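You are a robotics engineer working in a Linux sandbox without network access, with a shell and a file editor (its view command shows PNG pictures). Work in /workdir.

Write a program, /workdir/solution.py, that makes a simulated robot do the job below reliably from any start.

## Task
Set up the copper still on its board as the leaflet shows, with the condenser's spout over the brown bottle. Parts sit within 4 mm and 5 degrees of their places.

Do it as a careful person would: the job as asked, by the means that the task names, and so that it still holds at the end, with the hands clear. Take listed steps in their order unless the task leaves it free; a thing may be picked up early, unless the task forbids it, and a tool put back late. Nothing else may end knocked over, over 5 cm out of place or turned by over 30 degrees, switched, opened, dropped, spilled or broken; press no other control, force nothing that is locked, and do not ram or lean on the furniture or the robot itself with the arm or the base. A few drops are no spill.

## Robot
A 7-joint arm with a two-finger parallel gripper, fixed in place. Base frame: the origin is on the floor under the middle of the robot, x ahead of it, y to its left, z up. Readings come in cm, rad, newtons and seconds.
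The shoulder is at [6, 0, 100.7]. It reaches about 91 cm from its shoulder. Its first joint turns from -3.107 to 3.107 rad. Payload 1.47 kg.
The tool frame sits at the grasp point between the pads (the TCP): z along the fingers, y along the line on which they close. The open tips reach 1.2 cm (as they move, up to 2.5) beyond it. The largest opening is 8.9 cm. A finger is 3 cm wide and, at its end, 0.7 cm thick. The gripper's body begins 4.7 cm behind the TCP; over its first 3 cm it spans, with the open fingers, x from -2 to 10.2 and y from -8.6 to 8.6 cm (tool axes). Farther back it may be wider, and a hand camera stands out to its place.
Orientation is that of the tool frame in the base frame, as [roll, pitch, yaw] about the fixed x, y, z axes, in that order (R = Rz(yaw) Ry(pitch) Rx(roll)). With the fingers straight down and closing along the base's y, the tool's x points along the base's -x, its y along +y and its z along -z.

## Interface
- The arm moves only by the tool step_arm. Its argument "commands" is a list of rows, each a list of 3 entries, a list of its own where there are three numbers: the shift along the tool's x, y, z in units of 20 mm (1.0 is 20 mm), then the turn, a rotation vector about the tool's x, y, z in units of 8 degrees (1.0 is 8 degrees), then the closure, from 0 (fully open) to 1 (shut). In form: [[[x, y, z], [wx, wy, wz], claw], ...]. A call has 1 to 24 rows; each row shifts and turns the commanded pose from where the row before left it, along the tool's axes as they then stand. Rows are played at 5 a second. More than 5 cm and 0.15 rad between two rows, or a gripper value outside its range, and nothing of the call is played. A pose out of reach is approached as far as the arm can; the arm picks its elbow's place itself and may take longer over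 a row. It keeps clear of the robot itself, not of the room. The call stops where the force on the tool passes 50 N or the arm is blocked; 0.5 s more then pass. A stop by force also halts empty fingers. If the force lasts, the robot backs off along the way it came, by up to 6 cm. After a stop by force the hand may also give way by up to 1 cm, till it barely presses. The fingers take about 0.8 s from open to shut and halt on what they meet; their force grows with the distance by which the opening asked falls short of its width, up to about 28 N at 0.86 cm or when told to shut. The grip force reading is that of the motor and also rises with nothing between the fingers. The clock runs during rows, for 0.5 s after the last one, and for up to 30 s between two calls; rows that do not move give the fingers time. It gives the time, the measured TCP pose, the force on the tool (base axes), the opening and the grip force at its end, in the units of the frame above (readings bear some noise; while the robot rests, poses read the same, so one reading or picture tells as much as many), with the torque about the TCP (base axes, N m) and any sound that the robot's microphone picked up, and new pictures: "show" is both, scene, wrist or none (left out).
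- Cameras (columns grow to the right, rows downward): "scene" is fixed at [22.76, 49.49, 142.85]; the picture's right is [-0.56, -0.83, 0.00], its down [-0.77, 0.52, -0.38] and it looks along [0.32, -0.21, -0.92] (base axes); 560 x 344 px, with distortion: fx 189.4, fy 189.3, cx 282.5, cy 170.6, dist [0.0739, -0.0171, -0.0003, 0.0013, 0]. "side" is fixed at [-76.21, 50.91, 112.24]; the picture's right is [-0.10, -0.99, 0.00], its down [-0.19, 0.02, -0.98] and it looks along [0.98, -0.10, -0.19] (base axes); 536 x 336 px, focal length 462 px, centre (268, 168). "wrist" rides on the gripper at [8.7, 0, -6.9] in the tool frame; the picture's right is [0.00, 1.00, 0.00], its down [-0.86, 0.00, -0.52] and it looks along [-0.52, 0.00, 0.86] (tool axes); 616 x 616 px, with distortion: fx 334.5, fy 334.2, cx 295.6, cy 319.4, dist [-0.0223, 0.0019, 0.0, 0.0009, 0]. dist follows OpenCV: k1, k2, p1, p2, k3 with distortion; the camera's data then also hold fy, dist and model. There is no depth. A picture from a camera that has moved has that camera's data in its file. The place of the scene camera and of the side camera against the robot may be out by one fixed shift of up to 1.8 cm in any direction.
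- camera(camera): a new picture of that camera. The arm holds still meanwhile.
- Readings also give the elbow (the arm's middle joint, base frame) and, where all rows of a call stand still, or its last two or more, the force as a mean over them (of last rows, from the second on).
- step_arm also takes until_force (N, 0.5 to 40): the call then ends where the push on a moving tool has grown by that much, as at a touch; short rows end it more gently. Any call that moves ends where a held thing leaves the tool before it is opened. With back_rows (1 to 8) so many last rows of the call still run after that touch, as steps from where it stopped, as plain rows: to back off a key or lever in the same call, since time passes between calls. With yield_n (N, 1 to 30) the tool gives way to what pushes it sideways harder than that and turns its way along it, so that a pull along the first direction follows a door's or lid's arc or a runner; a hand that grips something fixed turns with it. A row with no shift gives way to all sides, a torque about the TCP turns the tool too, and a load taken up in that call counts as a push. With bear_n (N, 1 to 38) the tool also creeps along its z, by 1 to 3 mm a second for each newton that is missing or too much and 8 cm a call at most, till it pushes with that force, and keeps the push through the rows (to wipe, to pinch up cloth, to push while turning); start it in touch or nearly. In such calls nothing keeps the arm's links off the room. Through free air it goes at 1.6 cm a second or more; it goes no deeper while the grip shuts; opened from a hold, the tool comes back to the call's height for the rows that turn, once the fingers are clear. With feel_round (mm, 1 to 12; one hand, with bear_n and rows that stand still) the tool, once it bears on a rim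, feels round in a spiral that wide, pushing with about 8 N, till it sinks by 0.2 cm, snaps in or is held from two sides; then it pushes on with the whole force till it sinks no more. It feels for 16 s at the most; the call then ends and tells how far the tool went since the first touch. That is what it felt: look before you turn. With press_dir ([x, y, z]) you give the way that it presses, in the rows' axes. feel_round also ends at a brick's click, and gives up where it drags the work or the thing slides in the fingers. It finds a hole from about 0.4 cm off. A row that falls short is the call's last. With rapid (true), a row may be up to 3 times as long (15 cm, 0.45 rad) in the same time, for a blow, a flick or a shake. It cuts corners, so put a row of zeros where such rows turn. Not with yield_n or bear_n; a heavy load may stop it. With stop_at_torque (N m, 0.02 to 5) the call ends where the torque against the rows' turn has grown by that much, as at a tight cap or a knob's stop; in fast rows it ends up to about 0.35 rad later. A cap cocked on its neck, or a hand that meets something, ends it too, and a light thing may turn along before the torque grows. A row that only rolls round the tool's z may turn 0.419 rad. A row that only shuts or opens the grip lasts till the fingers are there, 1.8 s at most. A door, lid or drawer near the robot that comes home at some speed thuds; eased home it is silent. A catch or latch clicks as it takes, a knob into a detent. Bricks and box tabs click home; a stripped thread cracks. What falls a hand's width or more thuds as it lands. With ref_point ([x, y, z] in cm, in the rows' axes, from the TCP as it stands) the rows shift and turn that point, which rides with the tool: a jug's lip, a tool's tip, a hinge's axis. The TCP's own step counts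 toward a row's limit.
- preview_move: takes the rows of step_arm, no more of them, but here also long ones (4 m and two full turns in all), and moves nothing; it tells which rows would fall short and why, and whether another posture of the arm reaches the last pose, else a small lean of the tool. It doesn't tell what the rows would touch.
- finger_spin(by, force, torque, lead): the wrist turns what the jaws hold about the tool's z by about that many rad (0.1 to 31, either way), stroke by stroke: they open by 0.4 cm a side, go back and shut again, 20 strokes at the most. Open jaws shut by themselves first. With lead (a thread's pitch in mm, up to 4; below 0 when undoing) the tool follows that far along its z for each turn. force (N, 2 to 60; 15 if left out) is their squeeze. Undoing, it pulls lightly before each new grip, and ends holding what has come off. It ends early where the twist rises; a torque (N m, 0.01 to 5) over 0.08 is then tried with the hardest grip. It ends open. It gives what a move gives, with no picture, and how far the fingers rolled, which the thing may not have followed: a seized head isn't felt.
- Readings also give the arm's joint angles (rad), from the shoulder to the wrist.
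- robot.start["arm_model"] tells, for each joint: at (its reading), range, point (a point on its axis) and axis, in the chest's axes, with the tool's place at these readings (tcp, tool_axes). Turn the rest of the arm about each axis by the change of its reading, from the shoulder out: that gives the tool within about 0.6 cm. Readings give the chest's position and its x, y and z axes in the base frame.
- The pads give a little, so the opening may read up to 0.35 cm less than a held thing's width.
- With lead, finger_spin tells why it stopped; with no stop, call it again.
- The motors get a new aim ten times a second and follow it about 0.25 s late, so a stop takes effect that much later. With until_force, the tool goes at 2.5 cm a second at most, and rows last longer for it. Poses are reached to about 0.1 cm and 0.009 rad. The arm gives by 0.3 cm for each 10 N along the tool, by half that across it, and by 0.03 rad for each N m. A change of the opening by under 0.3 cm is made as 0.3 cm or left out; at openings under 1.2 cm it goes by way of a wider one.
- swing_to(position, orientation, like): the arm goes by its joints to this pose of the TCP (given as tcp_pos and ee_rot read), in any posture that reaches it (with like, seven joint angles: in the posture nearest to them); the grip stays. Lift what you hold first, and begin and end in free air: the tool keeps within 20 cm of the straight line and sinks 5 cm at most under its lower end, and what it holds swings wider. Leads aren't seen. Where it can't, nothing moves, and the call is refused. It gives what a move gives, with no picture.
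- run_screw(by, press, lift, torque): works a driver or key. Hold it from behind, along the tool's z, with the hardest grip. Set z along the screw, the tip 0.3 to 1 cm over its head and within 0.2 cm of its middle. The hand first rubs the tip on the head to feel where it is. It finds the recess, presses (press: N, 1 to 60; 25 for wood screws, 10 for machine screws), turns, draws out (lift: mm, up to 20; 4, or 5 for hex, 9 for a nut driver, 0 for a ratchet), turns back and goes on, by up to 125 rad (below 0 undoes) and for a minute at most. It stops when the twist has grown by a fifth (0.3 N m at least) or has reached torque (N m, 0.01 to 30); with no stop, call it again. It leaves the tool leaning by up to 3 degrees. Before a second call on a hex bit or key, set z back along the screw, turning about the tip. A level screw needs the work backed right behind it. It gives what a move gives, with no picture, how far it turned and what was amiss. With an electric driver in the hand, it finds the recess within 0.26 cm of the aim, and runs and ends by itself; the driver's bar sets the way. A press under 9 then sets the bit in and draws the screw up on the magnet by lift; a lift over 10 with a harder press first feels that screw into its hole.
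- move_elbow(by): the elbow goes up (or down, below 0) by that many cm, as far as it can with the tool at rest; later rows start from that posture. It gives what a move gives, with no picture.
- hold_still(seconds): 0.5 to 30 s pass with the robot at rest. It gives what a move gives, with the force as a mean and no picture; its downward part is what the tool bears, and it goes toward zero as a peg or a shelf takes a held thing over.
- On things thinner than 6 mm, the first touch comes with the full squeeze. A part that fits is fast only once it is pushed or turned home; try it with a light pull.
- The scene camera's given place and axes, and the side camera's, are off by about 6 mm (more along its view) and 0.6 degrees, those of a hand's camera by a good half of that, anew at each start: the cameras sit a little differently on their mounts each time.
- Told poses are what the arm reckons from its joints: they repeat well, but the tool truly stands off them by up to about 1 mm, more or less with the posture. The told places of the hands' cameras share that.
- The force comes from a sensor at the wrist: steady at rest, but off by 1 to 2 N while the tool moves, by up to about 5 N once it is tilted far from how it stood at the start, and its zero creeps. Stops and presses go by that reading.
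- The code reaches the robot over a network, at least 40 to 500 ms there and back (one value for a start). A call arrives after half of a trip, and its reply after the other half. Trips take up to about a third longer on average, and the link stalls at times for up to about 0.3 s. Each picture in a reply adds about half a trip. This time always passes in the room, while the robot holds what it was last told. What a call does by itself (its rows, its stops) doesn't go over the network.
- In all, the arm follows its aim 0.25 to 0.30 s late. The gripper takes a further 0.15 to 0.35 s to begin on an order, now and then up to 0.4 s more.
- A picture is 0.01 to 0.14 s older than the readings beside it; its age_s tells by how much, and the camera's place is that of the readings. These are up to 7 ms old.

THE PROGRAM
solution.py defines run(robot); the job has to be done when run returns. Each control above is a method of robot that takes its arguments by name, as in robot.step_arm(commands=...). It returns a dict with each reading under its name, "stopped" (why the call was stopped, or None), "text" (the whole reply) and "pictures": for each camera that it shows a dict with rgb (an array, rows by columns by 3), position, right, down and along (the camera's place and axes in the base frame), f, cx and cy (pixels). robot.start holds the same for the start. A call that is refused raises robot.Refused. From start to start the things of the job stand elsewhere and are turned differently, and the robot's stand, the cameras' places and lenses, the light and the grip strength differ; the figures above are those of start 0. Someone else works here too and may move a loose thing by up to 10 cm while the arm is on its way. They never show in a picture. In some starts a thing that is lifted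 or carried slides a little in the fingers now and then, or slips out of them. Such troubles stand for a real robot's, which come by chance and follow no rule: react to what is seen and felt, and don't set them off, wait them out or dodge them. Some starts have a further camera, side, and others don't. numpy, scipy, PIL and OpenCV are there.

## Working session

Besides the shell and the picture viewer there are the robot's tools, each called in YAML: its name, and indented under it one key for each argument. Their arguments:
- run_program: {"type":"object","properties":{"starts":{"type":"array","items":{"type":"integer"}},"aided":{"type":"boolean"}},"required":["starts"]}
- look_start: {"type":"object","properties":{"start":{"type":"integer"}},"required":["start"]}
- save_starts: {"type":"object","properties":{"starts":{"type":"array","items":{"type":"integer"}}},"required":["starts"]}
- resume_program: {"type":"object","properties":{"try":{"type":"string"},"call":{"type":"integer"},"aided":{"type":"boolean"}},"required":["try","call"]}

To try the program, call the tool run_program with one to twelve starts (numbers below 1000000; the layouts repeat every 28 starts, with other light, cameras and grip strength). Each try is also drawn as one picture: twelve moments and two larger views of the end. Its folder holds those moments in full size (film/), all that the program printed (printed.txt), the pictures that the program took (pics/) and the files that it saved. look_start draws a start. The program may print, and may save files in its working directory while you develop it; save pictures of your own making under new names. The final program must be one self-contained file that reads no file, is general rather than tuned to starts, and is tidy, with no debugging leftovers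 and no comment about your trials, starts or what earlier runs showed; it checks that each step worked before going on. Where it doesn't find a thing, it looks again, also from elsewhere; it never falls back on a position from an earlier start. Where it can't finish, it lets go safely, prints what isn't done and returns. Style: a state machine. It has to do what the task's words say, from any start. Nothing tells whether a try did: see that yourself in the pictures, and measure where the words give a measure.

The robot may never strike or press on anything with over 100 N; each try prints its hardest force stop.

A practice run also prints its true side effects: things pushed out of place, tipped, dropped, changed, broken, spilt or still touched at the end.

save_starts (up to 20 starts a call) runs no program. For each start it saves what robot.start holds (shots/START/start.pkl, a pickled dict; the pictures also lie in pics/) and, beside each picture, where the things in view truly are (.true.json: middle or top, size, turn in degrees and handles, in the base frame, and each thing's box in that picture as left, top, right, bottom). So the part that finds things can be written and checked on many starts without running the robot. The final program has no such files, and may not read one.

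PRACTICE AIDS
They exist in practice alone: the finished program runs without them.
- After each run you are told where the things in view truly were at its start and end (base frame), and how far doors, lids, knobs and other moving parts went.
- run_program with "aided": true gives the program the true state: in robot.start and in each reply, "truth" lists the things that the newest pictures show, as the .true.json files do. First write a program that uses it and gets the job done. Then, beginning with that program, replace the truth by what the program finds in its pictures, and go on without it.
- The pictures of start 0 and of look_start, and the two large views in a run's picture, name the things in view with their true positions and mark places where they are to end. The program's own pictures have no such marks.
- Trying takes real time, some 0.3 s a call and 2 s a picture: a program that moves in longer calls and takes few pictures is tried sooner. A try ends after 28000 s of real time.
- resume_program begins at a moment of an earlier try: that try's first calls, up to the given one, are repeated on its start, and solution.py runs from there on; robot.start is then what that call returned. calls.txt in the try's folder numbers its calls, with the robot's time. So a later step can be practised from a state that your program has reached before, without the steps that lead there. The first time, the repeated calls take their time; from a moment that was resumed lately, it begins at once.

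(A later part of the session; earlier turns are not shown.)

```bash
cd /workdir; head -c 29000 src/80_job.py
```

```text
# ---------------------------------------------------------------------------
# The job
# ---------------------------------------------------------------------------

# Where to look for the board from: turns of the arm about its shoulder, round after round.
LOOKOUTS = rad([[-5, 25, 55], [70, 40, 10], [-20, -45, -70], [85, 110, 135]])
# Where to look for the parts: x and y in the board's frame, the hand's heading against the board, its tilt.
SURVEYS = ([(-8, -24, -60, 30), (-4, -24, 20, 20), (-12, 0, 0, 15), (-2, 0, 70, 30),
            (6, 22, 50, 35), (-8, 24, -30, 20), (4, 12, -50, 30)],
           [(10, 26, 0, 40), (-10, 26, 60, 20), (-12, 10, -60, 20), (0, -4, 0, 40),
            (-12, -10, 60, 20), (0, -18, -30, 40), (-8, -30, -20, 10)])
# Sideways shifts (cm) with which to try again where a part lands on a rim.
NUDGES = [vec(0, 0, 0)] + [level(angle, size) for size in (0.15, 0.3) for angle in rad([0, 180, 90, 270])]
TOUCH, PUSH = 4.0, 7.0  # N
SEATED = 0.35
TWISTED = 0.3  # the upper arm's roll from which the elbow is set upright again


class Job:
    """A state machine: each state is a method that does one step, checks it and returns the next state."""

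    def __init__(self, robot):
        self.arm = Arm(robot)
        self.kin = self.arm.kin
        self.bench = None
        self.part = self.grip = self.goal = None  # what is being moved, how, and where to
        self.parking = False  # whether the goal is only a spot on the table
        self.held = None  # the thing in the fingers, in the tool frame
        self.views = []
        self.lost = []  # where parts were last seen
        self.vetted = {}  # parts, as they stood, that will still be within reach at their turn
        self.tries = Counter()
        self.problem = None

    def run(self):
        state = self.find_board
        while state:
            try:
                state = state()
            except Exception as error:
                state = self.fail(f"{type(error).__name__} in {state.__name__}: {error}")

    # Helpers

    def again(self, what, limit):
        """Count a try; False once there have been too many."""
        self.tries[what] += 1
        return self.tries[what] <= limit

    def fail(self, problem):
        self.problem = self.problem or problem
        return self.give_up if self.again("give up", 3) else self.report

    def lose(self, names):
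        """Forget where these parts are, and with them all that stood on them."""
        bench, names = self.bench, set(names)
        for name, part in PARTS.items():
            if name in names or (name in bench.fixed and names.intersection(bench.bases(part))):
                names.add(name)
                bench.fixed.discard(name)
                self.lost.append(bench.things.pop(name).centre)
        self.bench.shaken |= names
        return self.look_again

    def planner(self):
        balls = laden_balls(self.arm.width, self.held) if self.held else hand_balls(self.arm.opening)
        return Planner(self.kin, balls, self.bench.obstacles())

    def go(self, *goals):
        """Go to the first of the goals to which there is a free way; False if the hand didn't get there."""
        arm, planner = self.arm, self.planner()
        ways = (planner.route(arm.aim, goal, margin) for margin in (2.0, 0.8) for goal in goals)
        way = next(filter(None, ways), [])
        for stop in way:
            if abs(arm.joints[2]) > TWISTED and planner.may_swing(arm.joints, arm.aim):
                arm.swing(arm.aim)
            if not self.intact() or not arm.travel([stop]):
                return False
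        return bool(way)

    def look_at(self, target, distance, heading, tilt):
        """A list with a picture of the target, empty if the hand finds no place to take it from."""
        return [self.arm.look()] if self.go(*self.planner().vantages(target, distance, heading, tilt)[:4]) else []

    def look_round(self, target, distance):
        bearing = self.kin.azimuth(target)
        return sum((self.look_at(target, distance, bearing + rad(turn), rad(tilt))
                    for turn, tilt in ((-70, 5), (0, 45), (70, 5))), [])

    def standoff(self, hand):
        """The pose from which the hand comes in to the part, or to which it leaves."""
        bench, name = self.bench, self.part.name
        slant = descents(self.kin, [hand], self.grip.hold, bench.things[name], bench.obstacles(name))[1][0]
        return backed(hand, STANDOFF, slant)

    def held_thing(self, hand):
        return Thing(self.held.shape, hand @ self.held.pose)

    def intact(self):
        """False if the fingers have lost what they held."""
        return not self.held or abs(self.arm.width - self.grip.hold.width + 0.1) < 0.6

    def gauge(self, views):
        """Note it if the views show that the part has slid or swung in the fingers."""
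        riding, pivot = [view.imagined(Pose()) for view in views], UP * finger_reach(self.arm.width)
        swings = rad(np.arange(-12, 13, 3) if self.part.name in self.bench.shaken else [0])
        rough = [Thing(self.held.shape, self.held.pose.turned(rotation(vec(0, swing, 0)), pivot)) for swing in swings]
        fit = refine(slide(rough, riding, (), (1.0, 0, 1.2))[0], riding, IN_HAND)
        if edge_match(fit, riding)[0] > 1.3 * edge_match(refine(self.held, riding, UNMOVED), riding)[0]:
            self.held = fit

    def seated_hand(self):
        """The hand's pose when what it holds is at its goal."""
        place = self.goal if self.parking else self.bench.place(self.part)
        if not self.parking and not self.part.keyed:
            place = Pose.upright(place.p, self.goal.yaw)
        return place @ self.held.pose.inverse()

    # Finding things

    def find_board(self):
        arm, kin = self.arm, self.kin
        if not self.again("board", len(LOOKOUTS)):
            return self.fail("the board is nowhere to be seen")
        high = kin.shoulder[2] + 17
        arm.travel([arm.aim.shifted(UP * max(high - arm.aim.p[2], 0))])
        turns = LOOKOUTS[self.tries["board"] - 1]
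        for turn in sorted(turns, reverse=bool(kin.azimuth(arm.aim.p) > turns[1])):
            arm.swing(hand_pose(kin.around(turn, 44, high), turn, rad(31)))
            self.views.append(arm.look())
        height = table_height(calibrate(arm.mount, self.views))
        frame = height and find_board(self.views, height, kin.around(turns[1], 45, 0))
        if not frame:
            return self.find_board
        self.bench = Bench(frame)
        return self.survey

    def survey(self):
        bench, first = self.bench, not self.tries["survey"]
        stops = SURVEYS[self.tries["survey"] % len(SURVEYS)]
        self.tries["survey"] += 1
        bench.cluttered, views = True, []
        if (bench.frame.local(self.arm.aim.p)[1] > 0) != (stops[0][1] > 0):
            stops = stops[::-1]
        for x, y, heading, tilt in stops:
            views += self.look_at(bench.frame((x, y, 3)), 34, bench.frame.yaw + rad(heading), rad(tilt))
        if first:
            calibrate(self.arm.mount, self.views + views)
            bench.measure_fixtures(self.views + views)
        self.views = views
        return self.identify

    def look_again(self):
        """Look round the places where parts were last seen."""
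        bench, places = self.bench, self.lost
        if not self.again("lost", 15):
            return self.fail("parts keep getting lost")
        bench.cluttered, self.lost, self.views = True, [], []
        self.go(backed(self.arm.aim, 4), self.arm.aim.shifted(UP * 2))
        self.arm.grip(OPEN)
        for i, place in enumerate(places):
            if all(norm((place - other)[:2]) > 8 for other in places[:i]):
                self.views += self.look_round(place * [1, 1, 0] + UP * (bench.frame.p[2] + 4), 32)
        gone = bench.gone(PARTS, self.views)
        if gone:
            self.lose(gone)
            self.lost = []
        return self.identify

    def identify(self):
        """Find the missing parts in the last pictures, and look closely at the doubtful ones."""
        bench, seen = self.bench, []
        for part, thing in bench.search(self.views):
            if part.name not in bench.things and len(seen) < 4 and all(norm(thing.centre - p) > 3 for p in seen):
                seen.append(thing.centre)
                bench.search(self.look_round(thing.centre, 25), LIKELY, thing.centre)
        if bench.missing() and self.again(("missing", bench.missing()[0].name), 2):
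            return self.survey
        bench.cluttered, self.views = False, []
        return self.choose

    # Deciding

    def way_to_place(self, bench, name):
        part = PARTS[name]
        return best_handling(self.kin, part, bench.things[name].pose, [bench.place(part)], bench.obstacles(name), part.keyed)

    def way_to_park(self, bench, name):
        """The best way to stand a part on a free spot or, if it has fallen awkwardly, to lay it there."""
        part, pose, obstacles, robot = PARTS[name], bench.things[name].pose, bench.obstacles(name), self.kin.shoulder
        stand = best_handling(self.kin, part, pose, bench.stands(part, robot), obstacles, part.shape is PIPE)
        berths = bench.berths(part, pose, robot)
        laid = any(norm((berth(part.shape.centre) - pose(part.shape.centre))[:2]) < 3
                   and angle_between(berth.axis, pose.axis) < rad(45) for berth in berths)
        if pose.lean < rad(25) or stand and (laid or stand.cost < HARD):
            return stand
        lay = best_handling(self.kin, part, pose, berths, obstacles, part.keyed)
        return lay if lay and not (stand and stand.cost < lay.cost + 2) else stand

    def rescue(self):
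        """A handling that moves a part away before the growing still shuts it in, or None."""
        bench, loose = self.bench, self.bench.loose()
        for turn, name in enumerate(loose):
            thing = bench.things.get(name)
            if turn and thing and self.vetted.get(name) is not thing and bench.things["plank"].distance(thing.centre, 9) < 9:
                future = bench.with_placed(loose[:turn])
                later = self.way_to_place(future, name)
                if later and later.cost < HARD:
                    self.vetted[name] = thing
                    continue
                now = self.way_to_park(bench, name)
                if now and not (later and later.cost < now.cost + 1) and self.again(("rescue", name), 3):
                    return now
        return None

    def make_room(self, name):
        """A handling that parks the part for a new grip, or else a neighbour that is in the hand's way."""
        bench = self.bench
        found = self.way_to_park(bench, name)
        neighbours = [other for other in bench.loose() if other != name and other in bench.things]
        for other in sorted(neighbours, key=lambda other: norm(bench.things[other].centre - bench.things[name].centre))[:3]:
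            if not found and self.way_to_park(bench.without(other), name):
                found = self.way_to_park(bench, other)
        return found

    def choose(self):
        bench = self.bench
        if self.problem:
            return self.give_up
        if not bench.loose():
            return self.inspect
        part = PARTS[bench.loose()[0]]
        if part.name not in bench.things:
            return self.fail(f"the {part.name} is nowhere to be seen")
        if bench.in_place(part, rad(2.5 if self.tries[part.name] < 3 else 4)):
            bench.fixed.add(part.name)
            return self.choose
        if not self.again(part.name, 10):
            return self.fail(f"the {part.name} doesn't get to its place")
        rescue = self.rescue()
        lying = bench.things[part.name].pose.lean > rad(25) and part.shape is not DIAL
        direct = None if rescue or lying else self.way_to_place(bench, part.name)
        handling = rescue or direct or self.make_room(part.name)
        if not handling:
            return self.fail(f"the hand has no room to take the {part.name}")
        self.part, self.grip, self.goal, self.parking = handling.part, handling.grip, handling.goal, not direct
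        return self.approach

    # Moving a part

    def approach(self):
        """Come near in two steps, and see each time that the part and its neighbours are where they were."""
        arm, bench, name = self.arm, self.bench, self.part.name
        thing, arm.opening = bench.things[name], self.grip.hold.opening
        heading, tilt, _ = hand_angles(thing.pose @ self.grip.hand)
        views = self.look_at(thing.centre, 27, heading + rad(30), max(tilt, rad(10)))
        if name in self.bench.shaken:
            views += self.look_at(thing.centre, 22, heading - rad(60), rad(40))
        gone = bench.gone(bench.loose(), views[-1:])
        if gone:
            return self.lose(gone)
        if name in self.bench.shaken and views:
            bench.things[name] = bench.relocated(name, views) or thing
            if angle_between(bench.things[name].pose.axis, thing.pose.axis) > rad(7) and self.again(("askew", name), 3):
                return self.choose
        if not self.go(self.standoff(bench.things[name].pose @ self.grip.hand)):
            return self.lose([name])
        self.views = views + [arm.look()]
        return self.reach if self.confirm() else self.lose([name])

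    def confirm(self):
        """Whether the newest view shows the part where it was; its pose is then refined by all the views."""
        bench, name = self.bench, self.part.name
        fit = bench.refitted(name, self.views[-1:]) and bench.refitted(name, self.views)
        bench.things[name] = fit or bench.things[name]
        return bool(fit)

    def reach(self):
        """Bring the open fingers round the part."""
        arm = self.arm
        hand = self.bench.things[self.part.name].pose @ self.grip.hand
        outside = self.standoff(hand)
        if arm.travel([outside]) and (arm.creep(hand, 0.4, TOUCH) or arm.pose.near(hand, 0.4, 0.05)):
            self.views.append(arm.look())
            if self.confirm():
                return self.grasp
        arm.travel([outside], 1.5)
        return self.lose([self.part.name])

    def grasp(self):
        arm, hold, name = self.arm, self.grip.hold, self.part.name
        arm.grip(hold.width + 0.5)
        arm.grip(hold.width - 1.1)
        if abs(arm.width - hold.width + 0.1) > 0.45:
            arm.grip(hold.opening)
            arm.travel([self.standoff(arm.aim)], 1.5)
            return self.lose([name])
        pose = arm.pose.inverse() @ self.bench.things.pop(name).pose
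        middle, axis = (pose @ hold.frame)(UP * (hold.low + hold.high) / 2), (pose @ hold.frame).axis
        pose = pose.turned(turn_onto(axis, axis * [1, 0, 1]), middle)  # the pads square and centre it
        self.held = Thing(self.part.shape, pose.shifted(vec(0, -middle[1], 0)))
        return self.lift

    def lift(self):
        """Raise the part straight up till it is clear of what it stood on or in."""
        arm, planner = self.arm, self.planner()
        poses = [arm.aim.shifted(UP * rise) for rise in np.arange(0.8, self.part.depth + 1.7, 0.4)]
        gaps = np.minimum(planner.rate(poses)[0], 0.7)
        arm.creep(poses[int(np.argmax(gaps > gaps.max() - 0.05))], 0.4, 20)
        return self.dropped if not self.intact() else self.put_down if self.parking else self.carry

    def dropped(self):
        self.lost.append(self.held_thing(self.arm.pose).centre)
        self.bench.shaken.add(self.part.name)
        self.held = None
        self.arm.grip(self.grip.hold.opening)
        return self.look_again

    def peeks(self, view, side):
        """Poses to one side of the part's place from which its base shows past it, the best first."""
        bench, planner = self.bench, self.planner()
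        hover = planner.hover(self.seated_hand(), self.part.depth + 2)
        heading = hand_angles(hover)[0]
        poses = [hover.shifted(level(heading, -back) + level(heading + np.pi / 2, side * aside) + UP * up)
                 for back in (-3, 1, 5, 9) for aside in (3, 7) for up in (0, 4)]
        poses = [pose for pose, gap in zip(poses, planner.rate(poses, 0.3)[0]) if gap > 1.2]

        def worth(pose):
            shares = [share_in_sight(bench.things[name], view.imagined(pose), bench.others(name) + [self.held_thing(pose)])
                      for name in bench.bases(self.part)]
            return min(shares) - 0.02 * norm(pose.p - hover.p)
        return sorted(poses, key=worth, reverse=True)

    def carry(self):
        """Bring the part near its place, and take a picture of it and its base from either side."""
        if not self.again(("carry", self.part.name, self.tries[self.part.name]), 2):
            return self.set_aside
        views = []
        for side in (-1, 1):
            arrived = self.go(*self.peeks(self.views[-1], side)[:3])
            if not self.intact():
                return self.dropped
            if arrived:
                views.append(self.arm.look())
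        if not views:
            return self.carry
        self.views = views
        return self.align

    def align(self):
        """Measure how the part sits in the fingers and where its base stands."""
        bench = self.bench
        self.gauge(self.views[-1:])
        views = [view.without(self.held_thing(view.tool)) for view in self.views]
        for name in bench.bases(self.part):
            fit = bench.refitted(name, views)
            if not fit:
                return self.carry
            bench.things[name] = fit
        return self.seat

    def seat(self):
        """Lower the part onto its base."""
        if self.go(self.planner().hover(self.seated_hand(), self.part.depth + 2)) and self.insert():
            return self.release
        return self.carry if self.intact() else self.dropped

    def insert(self):
        """Lower the part till it bears, with nudges if it lands on a rim. True if it has gone in by its depth."""
        arm, depth = self.arm, self.part.depth
        for count, nudge in enumerate(NUDGES):
            aim = self.seated_hand().shifted(nudge)
            if arm.travel([aim.shifted(UP * (depth + (0.5 if count else 1.2)))], 1.2) and self.intact():
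                arm.creep(aim.shifted(UP * -0.6), 0.12, PUSH)
            if not self.intact():
                return False
            if self.proud() > SEATED and count % 4 == 0:
                self.gauge([arm.look()])
            if self.proud() < SEATED:
                return True
            arm.creep(arm.aim.shifted(UP * 0.6), 0.3, 20)
        arm.travel([self.seated_hand().shifted(UP * (depth + 2))], 1.2)
        return False

    def proud(self):
        """How much higher the part is than its goal."""
        return self.arm.pose.p[2] - self.seated_hand().p[2]

    def set_aside(self):
        """Choose a spot on the table for the part in the fingers."""
        bench, part, robot = self.bench, self.part, self.kin.shoulder
        if not self.again("set aside", 12):
            return self.fail(f"the {part.name} can't be put down")
        spots = bench.stands(part, robot) + bench.berths(part, self.held_thing(self.arm.aim).pose, robot)
        for spot in spots[self.tries["put down", part.name] % len(spots):]:
            spins = HEADINGS[:1 if part.shape is PIPE or part.keyed and spot.lean > 0.1 else None]
            goals = [spot @ Pose.upright((0, 0, 0), spin) for spin in spins]
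            hands = [goal @ self.held.pose.inverse() for goal in goals]
            costs = descents(self.kin, hands, self.grip.hold, Thing(part.shape, spot), bench.obstacles())[0]
            costs += [0.005 * self.planner().effort(self.arm.aim, hand) if level_enough(hand) else np.inf for hand in hands]
            if np.isfinite(costs.min()):
                self.goal, self.parking = goals[costs.argmin()], True
                return self.put_down
        return self.fail(f"there is no room for the {part.name}")

    def put_down(self):
        """Lower the part onto the table, or into its rack."""
        arm, racked = self.arm, self.part.shape is PIPE and self.goal.lean < 0.1
        if self.go(self.planner().hover(self.seated_hand(), 2 + racked * self.part.depth)) and self.intact():
            self.gauge([arm.look()])
            if racked and self.insert():
                return self.release
            if not racked and arm.travel([self.seated_hand().shifted(UP * 1.5)], 1.2):
                arm.creep(self.seated_hand().shifted(UP * -1.0), 0.12, TOUCH)
                if self.intact() and self.proud() < 1.2:
                    return self.release
        self.tries["put down", self.part.name] += 1
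        return self.set_aside if self.intact() else self.dropped

    def release(self):
        arm = self.arm
        self.bench.things[self.part.name] = self.held_thing(self.seated_hand())
        self.held = None
        arm.grip(self.grip.hold.opening)
        arm.travel([self.standoff(arm.aim)], 1.5)
        return self.check

    def check(self):
        """See that the part stands where it was put; if that is in doubt, see from all sides how it stands."""
        bench, name = self.bench, self.part.name
        thing, views = bench.things[name], [self.arm.look()]
        fit = bench.refitted(name, views)
        if not fit or not fit.pose.near(thing.pose, 0.35, 0.05) or self.part.shape is CUP:
            fit = bench.relocated(name, views + self.look_round(thing.centre, 24))
        if not fit:
            return self.lose([name])
        bench.things[name] = fit
        if fit.upright and self.part.shape is not DIAL:
            self.bench.shaken.discard(name)
        return self.choose

    # Ending

    def inspect(self):
        """Look the whole still over."""
        gone = self.bench.gone(PARTS, self.look_round(self.bench.frame((0, 1, 16)), 36))
        return self.lose(gone) if gone else self.withdraw

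    def give_up(self):
        if self.held and self.tries["give up"] == 1:
            return self.set_aside
        if self.held:
            self.arm.creep(self.arm.aim.shifted(UP * (self.bench.frame.p[2] - self.arm.aim.p[2])), 0.4, TOUCH)
            self.held = None
            self.arm.grip(self.grip.hold.opening)
        return self.withdraw if self.bench else self.report

    def withdraw(self):
        kin = self.kin
        azimuth = kin.azimuth(self.bench.frame.p)
        self.go(hand_pose(kin.around(azimuth, 34, kin.shoulder[2] + 15), azimuth, rad(10)))
        return self.report

    def report(self):
        if self.problem:
            print(f"Not in place: {', '.join(self.bench.loose() if self.bench else PARTS)}. Reason: {self.problem}.")
        else:
            print("The still is set up.")
        return None
```

```bash
cd /workdir; cat src/60_arm.py src/70_plan.py src/90_run.py; cat tools/devtail.py tools/build.sh tools/brief.py tools/ed.py
```

```text
# ---------------------------------------------------------------------------
# The arm
# ---------------------------------------------------------------------------

FINGERS_DOWN = np.diag([1.0, -1.0, -1.0])


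def hand_pose(point, heading, tilt=0.0, roll=0.0):
    """The camera's side of the hand faces heading, and the fingers lean that way by tilt."""
    return Pose(point, rotation(UP * heading) @ rotation(vec(0, -tilt, 0)) @ rotation(vec(roll, 0, 0)) @ FINGERS_DOWN)


def hand_angles(pose):
    """Heading, tilt and roll of a hand pose."""
    R = pose.R
    return vec(np.arctan2(R[1, 0], R[0, 0]), np.arcsin(R[2, 0]), np.arctan2(-R[2, 1], -R[2, 2]))


def hand_balls(width):
    """The hand as balls (x, y, z, radius) in the tool frame; the fingers' corners have no radius."""
    half, tip = width / 2, finger_reach(width)
    balls = [(9.35, 0, -8.0, 2.1), (6.8, 0, -9.6, 1.6), (-3.8, 0, -9.8, 2.0), (-3.8, 0, -12.6, 2.0)]
    balls += [(0, y, -6.9, 2.3) for y in (-2.2, 0, 2.2)]
    balls += [(*level(angle, 3.4)[:2], -9.7, 1.8) for angle in rad(np.arange(0, 360, 36))]
    balls += [(0, 0, z, 5.2) for z in (-13, -16, -19, -22, -25)]
    base, knuckle, body = vec(half + 0.6, tip - 4.4), vec(4.1 + 0.8 * half, -4 - 0.5 * half), vec(3.2, -8.5)
    links = [base, (2 * base + knuckle) / 3, (base + 2 * knuckle) / 3, knuckle, (knuckle + body) / 2]
    for side in (-1, 1):
        balls += [(x, side * (half + y), tip - z, 0) for x in (-1.5, -0.5, 0.5, 1.5)
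                  for y, z in ((0, 0), (0.7, 0), (0, 1.1), (1.3, 1.1), (0, 2.3), (1.4, 2.3), (0, 3.5), (1.55, 3.5))]
        balls += [(x, side * y, z, 1.2) for x in (-0.8, 0.8) for y, z in links]
    return np.array(balls)


class Kinematics:
    """The arm's joints, with the elbow kept straight above the line to the wrist."""

    MOVING = [0, 1, 3, 4, 5, 6]
    LINK_RADIUS = 6.0

    def __init__(self, start):
        model = start["arm_model"]
        chest = Pose(start["chest position"], np.array(start["chest axes"]).T)
        self.at, self.range = np.array(model["at"]), np.array(model["range"])
        self.points = chest(model["point"])
        self.axes = unit(np.array(model["axis"]) @ chest.R.T)
        self.tool = chest @ Pose(model["tcp"], np.array(model["tool_axes"]).T)
        self.shoulder = self.points[1]
        self.stretch = norm(self.points[3] - self.shoulder) + norm(self.points[5] - self.points[3])

    def azimuth(self, point):
        return np.arctan2(point[..., 1] - self.shoulder[1], point[..., 0] - self.shoulder[0])

    def around(self, azimuth, radius, height):
        return self.shoulder * [1, 1, 0] + level(azimuth, radius) + UP * height

    def forward(self, joints):
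        """For rows of joint angles: the TCP, the tool's axes, and each joint's point and axis."""
        R, p = np.tile(np.eye(3), (len(joints), 1, 1)), np.zeros((len(joints), 3))
        points, axes = [], []
        for point, axis, angle in zip(self.points, self.axes, (joints - self.at).T):
            points.append(R @ point + p)
            axes.append(R @ axis)
            K = np.cross(np.eye(3), axis)
            R = R @ (np.eye(3) + np.sin(angle)[:, None, None] * K + (1 - np.cos(angle))[:, None, None] * (K @ K))
            p = points[-1] - R @ point
        return R @ self.tool.p + p, R @ self.tool.R, np.stack(points, 1), np.stack(axes, 1)

    def solve(self, places, frames):
        """Joint angles for tool poses, how much reach (cm) each has to spare, and points along the forearm."""
        joints = np.tile(vec(0, 0.3, 0, 1.8, 0, 1.3, 0), (len(places), 1))
        joints[:, 0] = self.azimuth(places - 25 * frames[:, :, 2])
        joints[:, 6] = wrap(joints[:, 0] - np.arctan2(frames[:, 0, 1], -frames[:, 1, 1]))
        for _ in range(14):
            p, R, points, axes = self.forward(joints)
            miss = np.c_[places - p, 20 * Rotation.from_matrix(frames @ R.transpose(0, 2, 1)).as_rotvec()]
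            if norm(miss).max() < 0.02:
                break
            J = np.concatenate([np.cross(axes, p[:, None] - points), 20 * axes], 2)[:, self.MOVING]
            step = np.linalg.solve(J @ J.transpose(0, 2, 1) + np.eye(6), J @ miss[..., None])[..., 0]
            joints[:, self.MOVING] += step * np.minimum(1, 0.5 / np.abs(step).max(1, initial=1e-9))[:, None]
        joints[:, 6] = wrap(joints[:, 6])
        spare = np.minimum.reduce([
            self.stretch - norm(points[:, 5] - self.shoulder) - 0.7,
            20 * (np.minimum(joints - self.range[:, 0], self.range[:, 1] - joints).min(1) - 0.2),
            20 * (joints[:, 5] - 0.15),
            20 * (1.4 - np.abs(joints[:, 4]))])
        forearm = points[:, 5, None] - np.arange(0, 31, 5)[:, None] * axes[:, 4, None]
        return joints, np.where(norm(miss) < 0.1, spare, -1.0), forearm

    def posture(self, pose):
        return self.solve(pose.p[None], pose.R[None])[0][0]

    def turning(self, a, b):
        """The change of the hand's angles from a to b, the way round that the last joint allows."""
        start, end, bearing = hand_angles(a), hand_angles(b), self.azimuth(np.array([a.p, b.p]))
        change = wrap(end - start)
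        if abs(change[0]) > 0.3:
            change[0] = wrap(end[0] - bearing[1]) + wrap(bearing[1] - bearing[0]) - wrap(start[0] - bearing[0])
        return change

    def between(self, a, b, spacing=2.0, turn=0.12, eased=False):
        """Poses on the straight way from a to b."""
        start, change = hand_angles(a), self.turning(a, b)
        count = int(np.ceil(max(norm(b.p - a.p) / spacing, norm(change) / turn, 1e-6)))
        pace = np.ones(count)
        if eased:
            pace = np.minimum(np.minimum(np.arange(count + 2) + 1, np.arange(count + 2, 0, -1)), 3.0)
        return [hand_pose(a.p + s * (b.p - a.p), *(start + s * change)) for s in np.cumsum(pace) / pace.sum()]


class Arm:
    """Sends moves to the robot and keeps its last readings."""

    def __init__(self, robot):
        self.robot, self.kin, self.mount = robot, Kinematics(robot.start), Mount()
        self.opening = OPEN
        self.aim = None  # the commanded pose, from which the next row counts
        self.read(robot.start)

    def read(self, reply):
        """Take in a reply; False if the robot stopped short."""
        self.pose = Pose(reply["tcp_pos"], Rotation.from_euler("xyz", reply["ee_rot"]).as_matrix())
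        self.width, self.joints = reply["grip_width"], vec(*reply["joint angles"])
        if not self.aim or reply["stopped"] or "out of reach" in reply["text"] or not self.pose.near(self.aim, 1.5, 0.1):
            self.aim = self.pose
            return False
        return True

    def follow(self, poses, **options):
        """Go through the poses; False if the robot stopped short."""
        claw = float(np.clip(1 - self.opening / OPEN, 0, 1))
        for first in range(0, len(poses), 24):
            rows = []
            for pose in poses[first:first + 24]:
                step = self.aim.inverse() @ pose
                rows.append([(step.p / 2).tolist(), (Rotation.from_matrix(step.R).as_rotvec() / rad(8)).tolist(), claw])
                self.aim = pose
            if not self.read(self.robot.step_arm(commands=rows, **options)):
                return False
        return True

    def travel(self, stops, spacing=3.5):
        """Go by straight lines from stop to stop."""
        legs = zip([self.aim] + stops, stops)
        return self.follow([pose for a, b in legs for pose in self.kin.between(a, b, spacing, 0.13, eased=True)])

    def creep(self, goal, spacing, force):
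        """Go straight and slowly; False if the hand met something."""
        poses = self.kin.between(self.aim, goal, spacing, 0.02) + [goal]
        for end in range(len(poses) % 24 or 24, len(poses) + 1, 24):
            if not self.follow(poses[max(end - 24, 0):end], until_force=force):
                return False
            if norm(self.pose.p - self.aim.p) > 0.25 + spacing:  # a touch too light to end the call
                self.follow([self.pose])
                return False
        return True

    def swing(self, pose):
        """Go to a pose in free air by the joints, ending with the elbow up."""
        try:
            reply = self.robot.swing_to(position=pose.p.tolist(), like=self.kin.posture(pose).tolist(),
                                        orientation=Rotation.from_matrix(pose.R).as_euler("xyz").tolist())
        except self.robot.Refused:
            return False
        self.aim = pose
        return self.read(reply)

    def grip(self, opening):
        self.opening = float(np.clip(opening, 0, OPEN))
        return self.follow([self.aim])

    def look(self):
        picture = self.robot.camera(camera="wrist")["pictures"]["wrist"]
        return View(picture, self.pose, self.width, self.mount)


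# ---------------------------------------------------------------------------
# Planning
# ---------------------------------------------------------------------------

ROOMY = 3.0
CAMERA = Pose((8.7, 0, -6.9), [[0, -0.857, -0.516], [1, 0, 0], [0, -0.516, 0.857]])


def stacked(poses):
    return np.array([pose.p for pose in poses]), np.array([pose.R for pose in poses])


def backed(hand, by, slant=0.0):
    """The hand drawn back along its fingers, or at a slant to them in the plane of the pads."""
    return hand.shifted(-by * hand.R @ vec(np.sin(slant), 0, np.cos(slant)))


def clearance(points, radii, obstacles):
    """For each obstacle and each row of balls, the least gap between them, ROOMY at the most."""
    gaps = np.full((len(obstacles), *points.shape[:2]), ROOMY)
    for thing, own in zip(obstacles, gaps):
        local = thing.pose.local(points)
        near = thing.shape.bounds.distance(local) - radii < ROOMY
        if near.any():
            size = np.broadcast_to(radii, near.shape)[near]
            own[near] = thing.shape.distance(local[near], ROOMY + size.max()) - size
    return np.minimum(gaps.min(2), ROOMY)


class Planner:
    """Finds poses and ways for the hand, given as balls with what it holds, among obstacles."""

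    def __init__(self, kin, balls, obstacles):
        self.kin, self.balls, self.obstacles = kin, balls, obstacles

    def gaps(self, poses):
        places, frames = stacked(poses)
        points = places[:, None] + self.balls[:, :3] @ frames.transpose(0, 2, 1)
        return clearance(points, self.balls[:, 3], self.obstacles)

    def rate(self, poses, reserve=0.0):
        """For each pose: the least gap (-inf if out of reach), and a cost for tight gaps and awkward postures."""
        joints, spare, forearm = self.kin.solve(*stacked(poses))
        gaps, able = np.full((len(self.obstacles), len(poses)), -np.inf), np.flatnonzero(spare > reserve)
        if len(able):
            gaps[:, able] = np.minimum(self.gaps([poses[i] for i in able]),
                                       clearance(forearm[able], np.array(self.kin.LINK_RADIUS), self.obstacles))
        awkward = np.maximum(1 - spare / 4, 0) + (joints[:, 6] / 2.2) ** 4 + joints[:, 4] ** 2
        return gaps.min(0), awkward + 3 * np.sum(np.maximum(1 - gaps / 2, 0) ** 3, 0)

    def may_swing(self, joints, pose):
        """Whether the hand stays clear, and much as it points, while the joints go to their proper posture."""
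        poses = [Pose(*each) for each in zip(*self.kin.forward(np.linspace(joints, self.kin.posture(pose), 12))[:2])]
        return self.gaps(poses).min() > 2.5 and max(angle_between(each.axis, pose.axis) for each in poses) < rad(30)

    def effort(self, a, b):
        return np.hypot(norm(b.p - a.p), 20 * norm(self.kin.turning(a, b))) + 4

    def side_exits(self, pose):
        """Where the way straight up is tight: the roomiest poses to the side, and those above them."""
        if self.gaps([pose.shifted(UP * rise) for rise in (4, 8, 12)]).min() >= 2:
            return []
        shifts = [level(way, far) + UP * 1.5 for way in rad(np.arange(0, 360, 30)) for far in (4, 8)]
        shifts = [shift for shift in shifts
                  if self.gaps([pose.shifted(share * shift) for share in (0.33, 0.67, 1)]).min() > 0.4]
        shifts.sort(key=lambda shift: self.rate([pose.shifted(shift + UP * rise) for rise in (0, 4, 8, 12)])[1].sum())
        return [pose.shifted(shift + UP * rise) for shift in shifts[:4] for rise in (0, 6, 12)]

    def crossroads(self, ends):
        """Poses above the ends, and drawn in toward the robot, through which a way may lead."""
        poses = []
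        for end, other in (ends, ends[::-1]):
            poses += self.side_exits(end)
            azimuth, radius = self.kin.azimuth(end.p), norm((end.p - self.kin.shoulder)[:2])
            heights = [h for h in self.kin.shoulder[2] + np.arange(-14, 17, 5) if h > end.p[2] + 2]
            poses += [backed(end, by) for by in (4, 8, 14)] + [end.shifted(UP * by) for by in (3, 7)]
            for height, drawn in itertools.product([end.p[2]] + heights, (0, 7, 16)):
                if radius - drawn > 33 or (drawn == 0 and height > end.p[2]):
                    point = self.kin.around(azimuth, radius - drawn, height)
                    poses += [Pose(point, end.R), Pose(point, other.R), hand_pose(point, azimuth, rad(15))]
        return poses

    def route(self, start, goal, margin=2.0):
        """The stops of a short way from start to goal that keeps the margin, or None."""
        nodes = [start, goal] + self.crossroads([start, goal])
        gaps = self.rate(nodes)[0]
        nodes = nodes[:2] + [node for node, gap in zip(nodes[2:], gaps[2:]) if gap >= margin]
        costs = np.array([[self.effort(a, b) if i < j else 0 for j, b in enumerate(nodes)]
                          for i, a in enumerate(nodes)])
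        tight = [(end.p, gap - 0.2) for end, gap in zip(nodes, np.maximum(gaps[:2], -15))]
        checked = set()
        for _ in range(400):
            before = dijkstra(costs, directed=False, indices=1, return_predecessors=True)[1]
            if before[0] < 0:
                break
            way = [0]
            while way[-1] != 1:
                way.append(before[way[-1]])
            for i, j in zip(way, way[1:]):
                if (i, j) not in checked:
                    poses = self.kin.between(nodes[i], nodes[j], 1.5)
                    needed = [min(margin, *(gap + 0.15 * norm(pose.p - p) for p, gap in tight)) for pose in poses]
                    if (self.rate(poses)[0] < needed).any():
                        costs[i, j] = costs[j, i] = 0
                        break
                    checked.add((i, j))
            else:
                return [nodes[i] for i in way[1:]]
        return None

    def vantages(self, target, distance, heading, tilt):
        """Hand poses that show the target from about that distance, the nearest to these angles first."""
        poses, costs = [], []
        for turn, lean, scale, above in itertools.product(
                rad(np.arange(-100, 101, 20)), rad(np.arange(-15, 61, 15)), (0.85, 1, 1.2), rad([-5, 10, 25])):
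            hand = hand_pose(target, heading + turn, lean)
            camera = hand @ CAMERA
            poses.append(hand.shifted(target - camera(scale * distance * vec(0, -np.sin(above), np.cos(above)))))
            costs.append(turn ** 2 + 2 * (lean - tilt) ** 2 + 8 * (scale - 1) ** 2 + 3 * (above - rad(10)) ** 2)
        gaps, awkward = self.rate(poses, 0.5)
        return [poses[i] for i in np.argsort(np.array(costs) + 0.3 * awkward) if gaps[i] >= 2.5]

    def hover(self, pose, least):
        """The pose raised by least or more, till it is clear of everything."""
        poses = [pose.shifted(UP * (least + more)) for more in np.arange(0, 6.1, 0.5)]
        gaps = np.minimum(self.rate(poses)[0], 1.8)
        return poses[int(np.argmax(gaps > gaps.max() - 0.1))]


def run(robot):
    Job(robot).run()


# ---- development recorder (not part of the program)
import pickle, time, traceback
np.set_printoptions(precision=2, suppress=True, linewidth=200)
TRUE = dict(zip(PARTS, ['spirit burner','receiver bottle','stove ring','copper pot','herb sieve','herb column','onion head','condenser cup','cooling coil','swan neck pipe','dial thermometer']))
LOG = open('log.txt', 'w'); REC = dict(views=[], calls=[], truth={}); CUR = dict(state='', job=None)
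def log(*a): print(*a, file=LOG, flush=True)
def true_foot(name):
    t = REC['truth'].get(TRUE.get(name))
    if not t: return None
    c = vec(*t['centre']); c[2] = t['foot_top_z'][0]
    return c - level(rad(t['yaw']), {'cup': 2.05, 'pipe': 5.8}.get(name, 0)), t.get('tilt'), t['yaw']
class Recorder:
    def __init__(self, robot): self.robot, self.start, self.Refused, self.n, self.t = robot, robot.start, robot.Refused, 0, 0; self.note(robot.start)
    def note(self, r):
        self.t = r.get('time_s', self.t)
        for t in r.get('truth') or []: REC['truth'][t['name']] = t
    def __getattr__(self, name):
        def call(**k):
            try: r = getattr(self.robot, name)(**k)
            except self.Refused as e: log('    REFUSED', name, str(e)[:200]); raise
            self.n += 1; self.note(r); job = CUR['job']
            if name == 'camera':
                p = dict(r['pictures']['wrist']); p['rgb'] = None
                REC['views'].append(dict(n=self.n, pic=p, state=CUR['state'], part=job.part and job.part.name, pose=(job.arm.pose.p, job.arm.pose.R), width=job.arm.width, truth=r.get('truth'), held=job.held and (job.held.pose.p, job.held.pose.R), things=dump(job), fixed=job.bench and set(job.bench.fixed), mount=job.arm.mount.error.copy()))
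                return r
            P = Pose(r['tcp_pos'], Rotation.from_euler('xyz', r['ee_rot']).as_matrix()); A = Pose(k['position'], Rotation.from_euler('xyz', k['orientation']).as_matrix()) if name == 'swing_to' else job.arm.aim
            extra = [l for l in r['text'].split('\n') if not l.startswith(('time_s', 'tcp_pos', 'ee_rot', 'wrist_force', 'torque', 'grip_', 'joint', 'elbow', 'chest')) and l.strip()]
            REC['calls'].append(dict(n=self.n, name=name, state=CUR['state'], pose=(P.p, P.R), aim=(A.p, A.R), joints=r['joint angles'], force=r['wrist_force'], width=r['grip_width'], stopped=r['stopped'], extra=extra, until=k.get('until_force'), rows=len(k.get('commands', [])), held=bool(job.held)))
            off = not P.near(A, 0.35, 0.035)
            if r.get('stopped') or off or any(w in r['text'] for w in ('thud', 'click', 'sound')):
                log('    #%d %s' % (self.n, name), 'until', k.get('until_force'), 'off', P.p - A.p, 'F', np.array(r['wrist_force']), 'w', r['grip_width'], 'foot %.2f' % ((P @ job.held.pose).p[2] - job.bench.frame.p[2]) if job.held else '', '|', ' / '.join(extra).replace('the force on the tool changed by as much as was asked', 'touch')[:150])
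            if name == 'swing_to' and CUR['state'] != 'find_board': log('    #%d swing' % self.n, job.arm.joints[:3], '->', np.array(r['joint angles'][:3]))
            return r
        return call
def dump(job): return {n: (t.pose.p, t.pose.R) for n, t in job.bench.things.items()} if job.bench else {}
def traced(name):
    f = getattr(Job, name)
    def g(self):
        CUR['state'] = name; t = time.process_time(); before = self.held
        try: nxt = f(self)
        except Exception: log(traceback.format_exc()); raise
        x = ''
        def err(n, pose):
            tf = true_foot(n)
            return '%s lean %.0f %s' % (n, np.degrees(pose.lean), '' if tf is None else 'err %s tilt %s yaw %.0f' % (pose.p - tf[0], tf[1], np.degrees(wrap(pose.yaw - rad(tf[2])))))
        p = self.part and self.part.name
        if name == 'identify': x = 'missing %s fallen %s' % ([q.name for q in self.bench.missing()], [(n, round(np.degrees(t.pose.lean))) for n, t in self.bench.things.items() if n in PARTS and t.pose.lean > .05])
        if name == 'choose' and nxt == self.approach: x = '%s %scost %.1f hand %s' % (p, 'PARK ' * self.parking, self.grip.cost, np.degrees(hand_angles(self.bench.things[p].pose @ self.grip.hand)).round())
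        if name in ('approach', 'reach', 'check') and p in self.bench.things: x = err(p, self.bench.things[p].pose) + ' at %s' % self.bench.frame.local(self.bench.things[p].pose.p)
        if name == 'grasp': x = 'w %.2f' % self.arm.width
        if name in ('align', 'seat') and self.held and before is not self.held: x = 'refit %s ' % (self.held.pose.p - before.pose.p)
        if name == 'align' and self.held: x += err(p, self.arm.pose @ self.held.pose) + ' '.join(' | ' + err(n, self.bench.things[n].pose) for n in self.bench.bases(self.part) if n in self.bench.things)
        if name == 'seat' and self.held: x += 'off %s' % (self.arm.pose.p - self.seated_hand().p)
        if nxt == self.look_again: x += ' missing %s' % [q.name for q in self.bench.missing()]
        if nxt == self.give_up: x += ' ' + self.problem
        log('%4d %5.0fs %-9s cpu %4.1f -> %s %s' % (self.arm.robot.n, self.arm.robot.t, name, time.process_time() - t, nxt and nxt.__name__, x))
        return nxt
    g.__name__ = name; setattr(Job, name, g)
for _n in STATES: hasattr(Job, _n) and traced(_n)
def run(robot):
    job = CUR['job'] = Job(Recorder(robot))
    try: job.run()
    finally:
        REC['start'] = {k: v for k, v in robot.start.items() if k != 'pictures'}; REC['things'] = dump(job); pickle.dump(REC, open('data.pkl', 'wb'))
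#!/bin/sh
# build.sh [final]
cd /workdir
if [ "$1" = final ]; then cat src/*.py > solution.py; else
(cat src/[1-8]*.py; echo; echo 'STATES="find_board survey look_again identify choose approach reach grasp lift dropped carry align set_aside put_down seat release check inspect give_up withdraw report".split()'; cat tools/devtail.py) > solution.py; fi
python -m py_compile solution.py
import sys,glob,re
normal={('find_board','survey'),('survey','identify'),('choose','approach'),('choose','choose'),('choose','inspect'),('approach','reach'),('reach','grasp'),('grasp','lift'),('lift','carry'),('carry','align'),('align','seat'),('seat','release'),('release','check'),('check','choose'),('inspect','withdraw'),('withdraw','report'),('report','None'),('dropped','look_again'),('look_again','identify'),('lift','set_aside'),('set_aside','seat')}
mx=int(sys.argv[2]) if len(sys.argv)>2 else 14
for d in sorted(glob.glob('/workdir/runs/%s*'%sys.argv[1]),key=lambda d:int(d.split('start')[-1])):
    L=open(d+'/log.txt').read().split('\n'); out=[]; part=''; touches=[]; sw=0; last=0; end=''
    for l in L:
        m=re.match(r'\s*(\d+)\s+(\d+)s (\w+)\s+cpu\s+\S+ -> (\w+) ?(.*)',l)
        if m:
            if m[3]=='choose' and m[4]=='approach': part=m[5].split(' ')[0]
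            if m[3]=='seat' and len(touches)>1: out.append('   %s touches %s'%(part,' '.join(touches)))
            if m[3]=='seat': touches=[]
            slow=m[3]=='check' and int(m[1])-last>1 and part!='cup'
            if ((m[3],m[4]) not in normal and m[5]!='missing [] fallen []') or 'refit' in m[5] or 'PARK' in m[5] or slow: out.append('%s %s %s>%s %s'%(m[1],part,m[3],m[4],m[5].split(' | ')[0][:110]))
            last=int(m[1]); end=m[2]
        elif ' swing [' in l: sw+=1
        elif 'until 7' in l and 'left the' not in l: touches.append(re.search(r'foot (\S+)',l)[1])
        elif l.strip(): out.append(l[:200])
    print('==',d.split('/')[-1],'calls',last,'t',end,'swings',sw,open(d+'/printed.txt').read().strip()[:150]); out and print(*out[:mx],sep='\n')
def sub(f,a,b):
    s=open(f).read(); assert s.count(a)==1,(f,a,s.count(a)); open(f,'w').write(s.replace(a,b))
def between(f,a,b,new):
    s=open(f).read(); i=s.index(a); j=s.index(b,i) if b else len(s); open(f,'w').write(s[:i]+new+s[j:])
```

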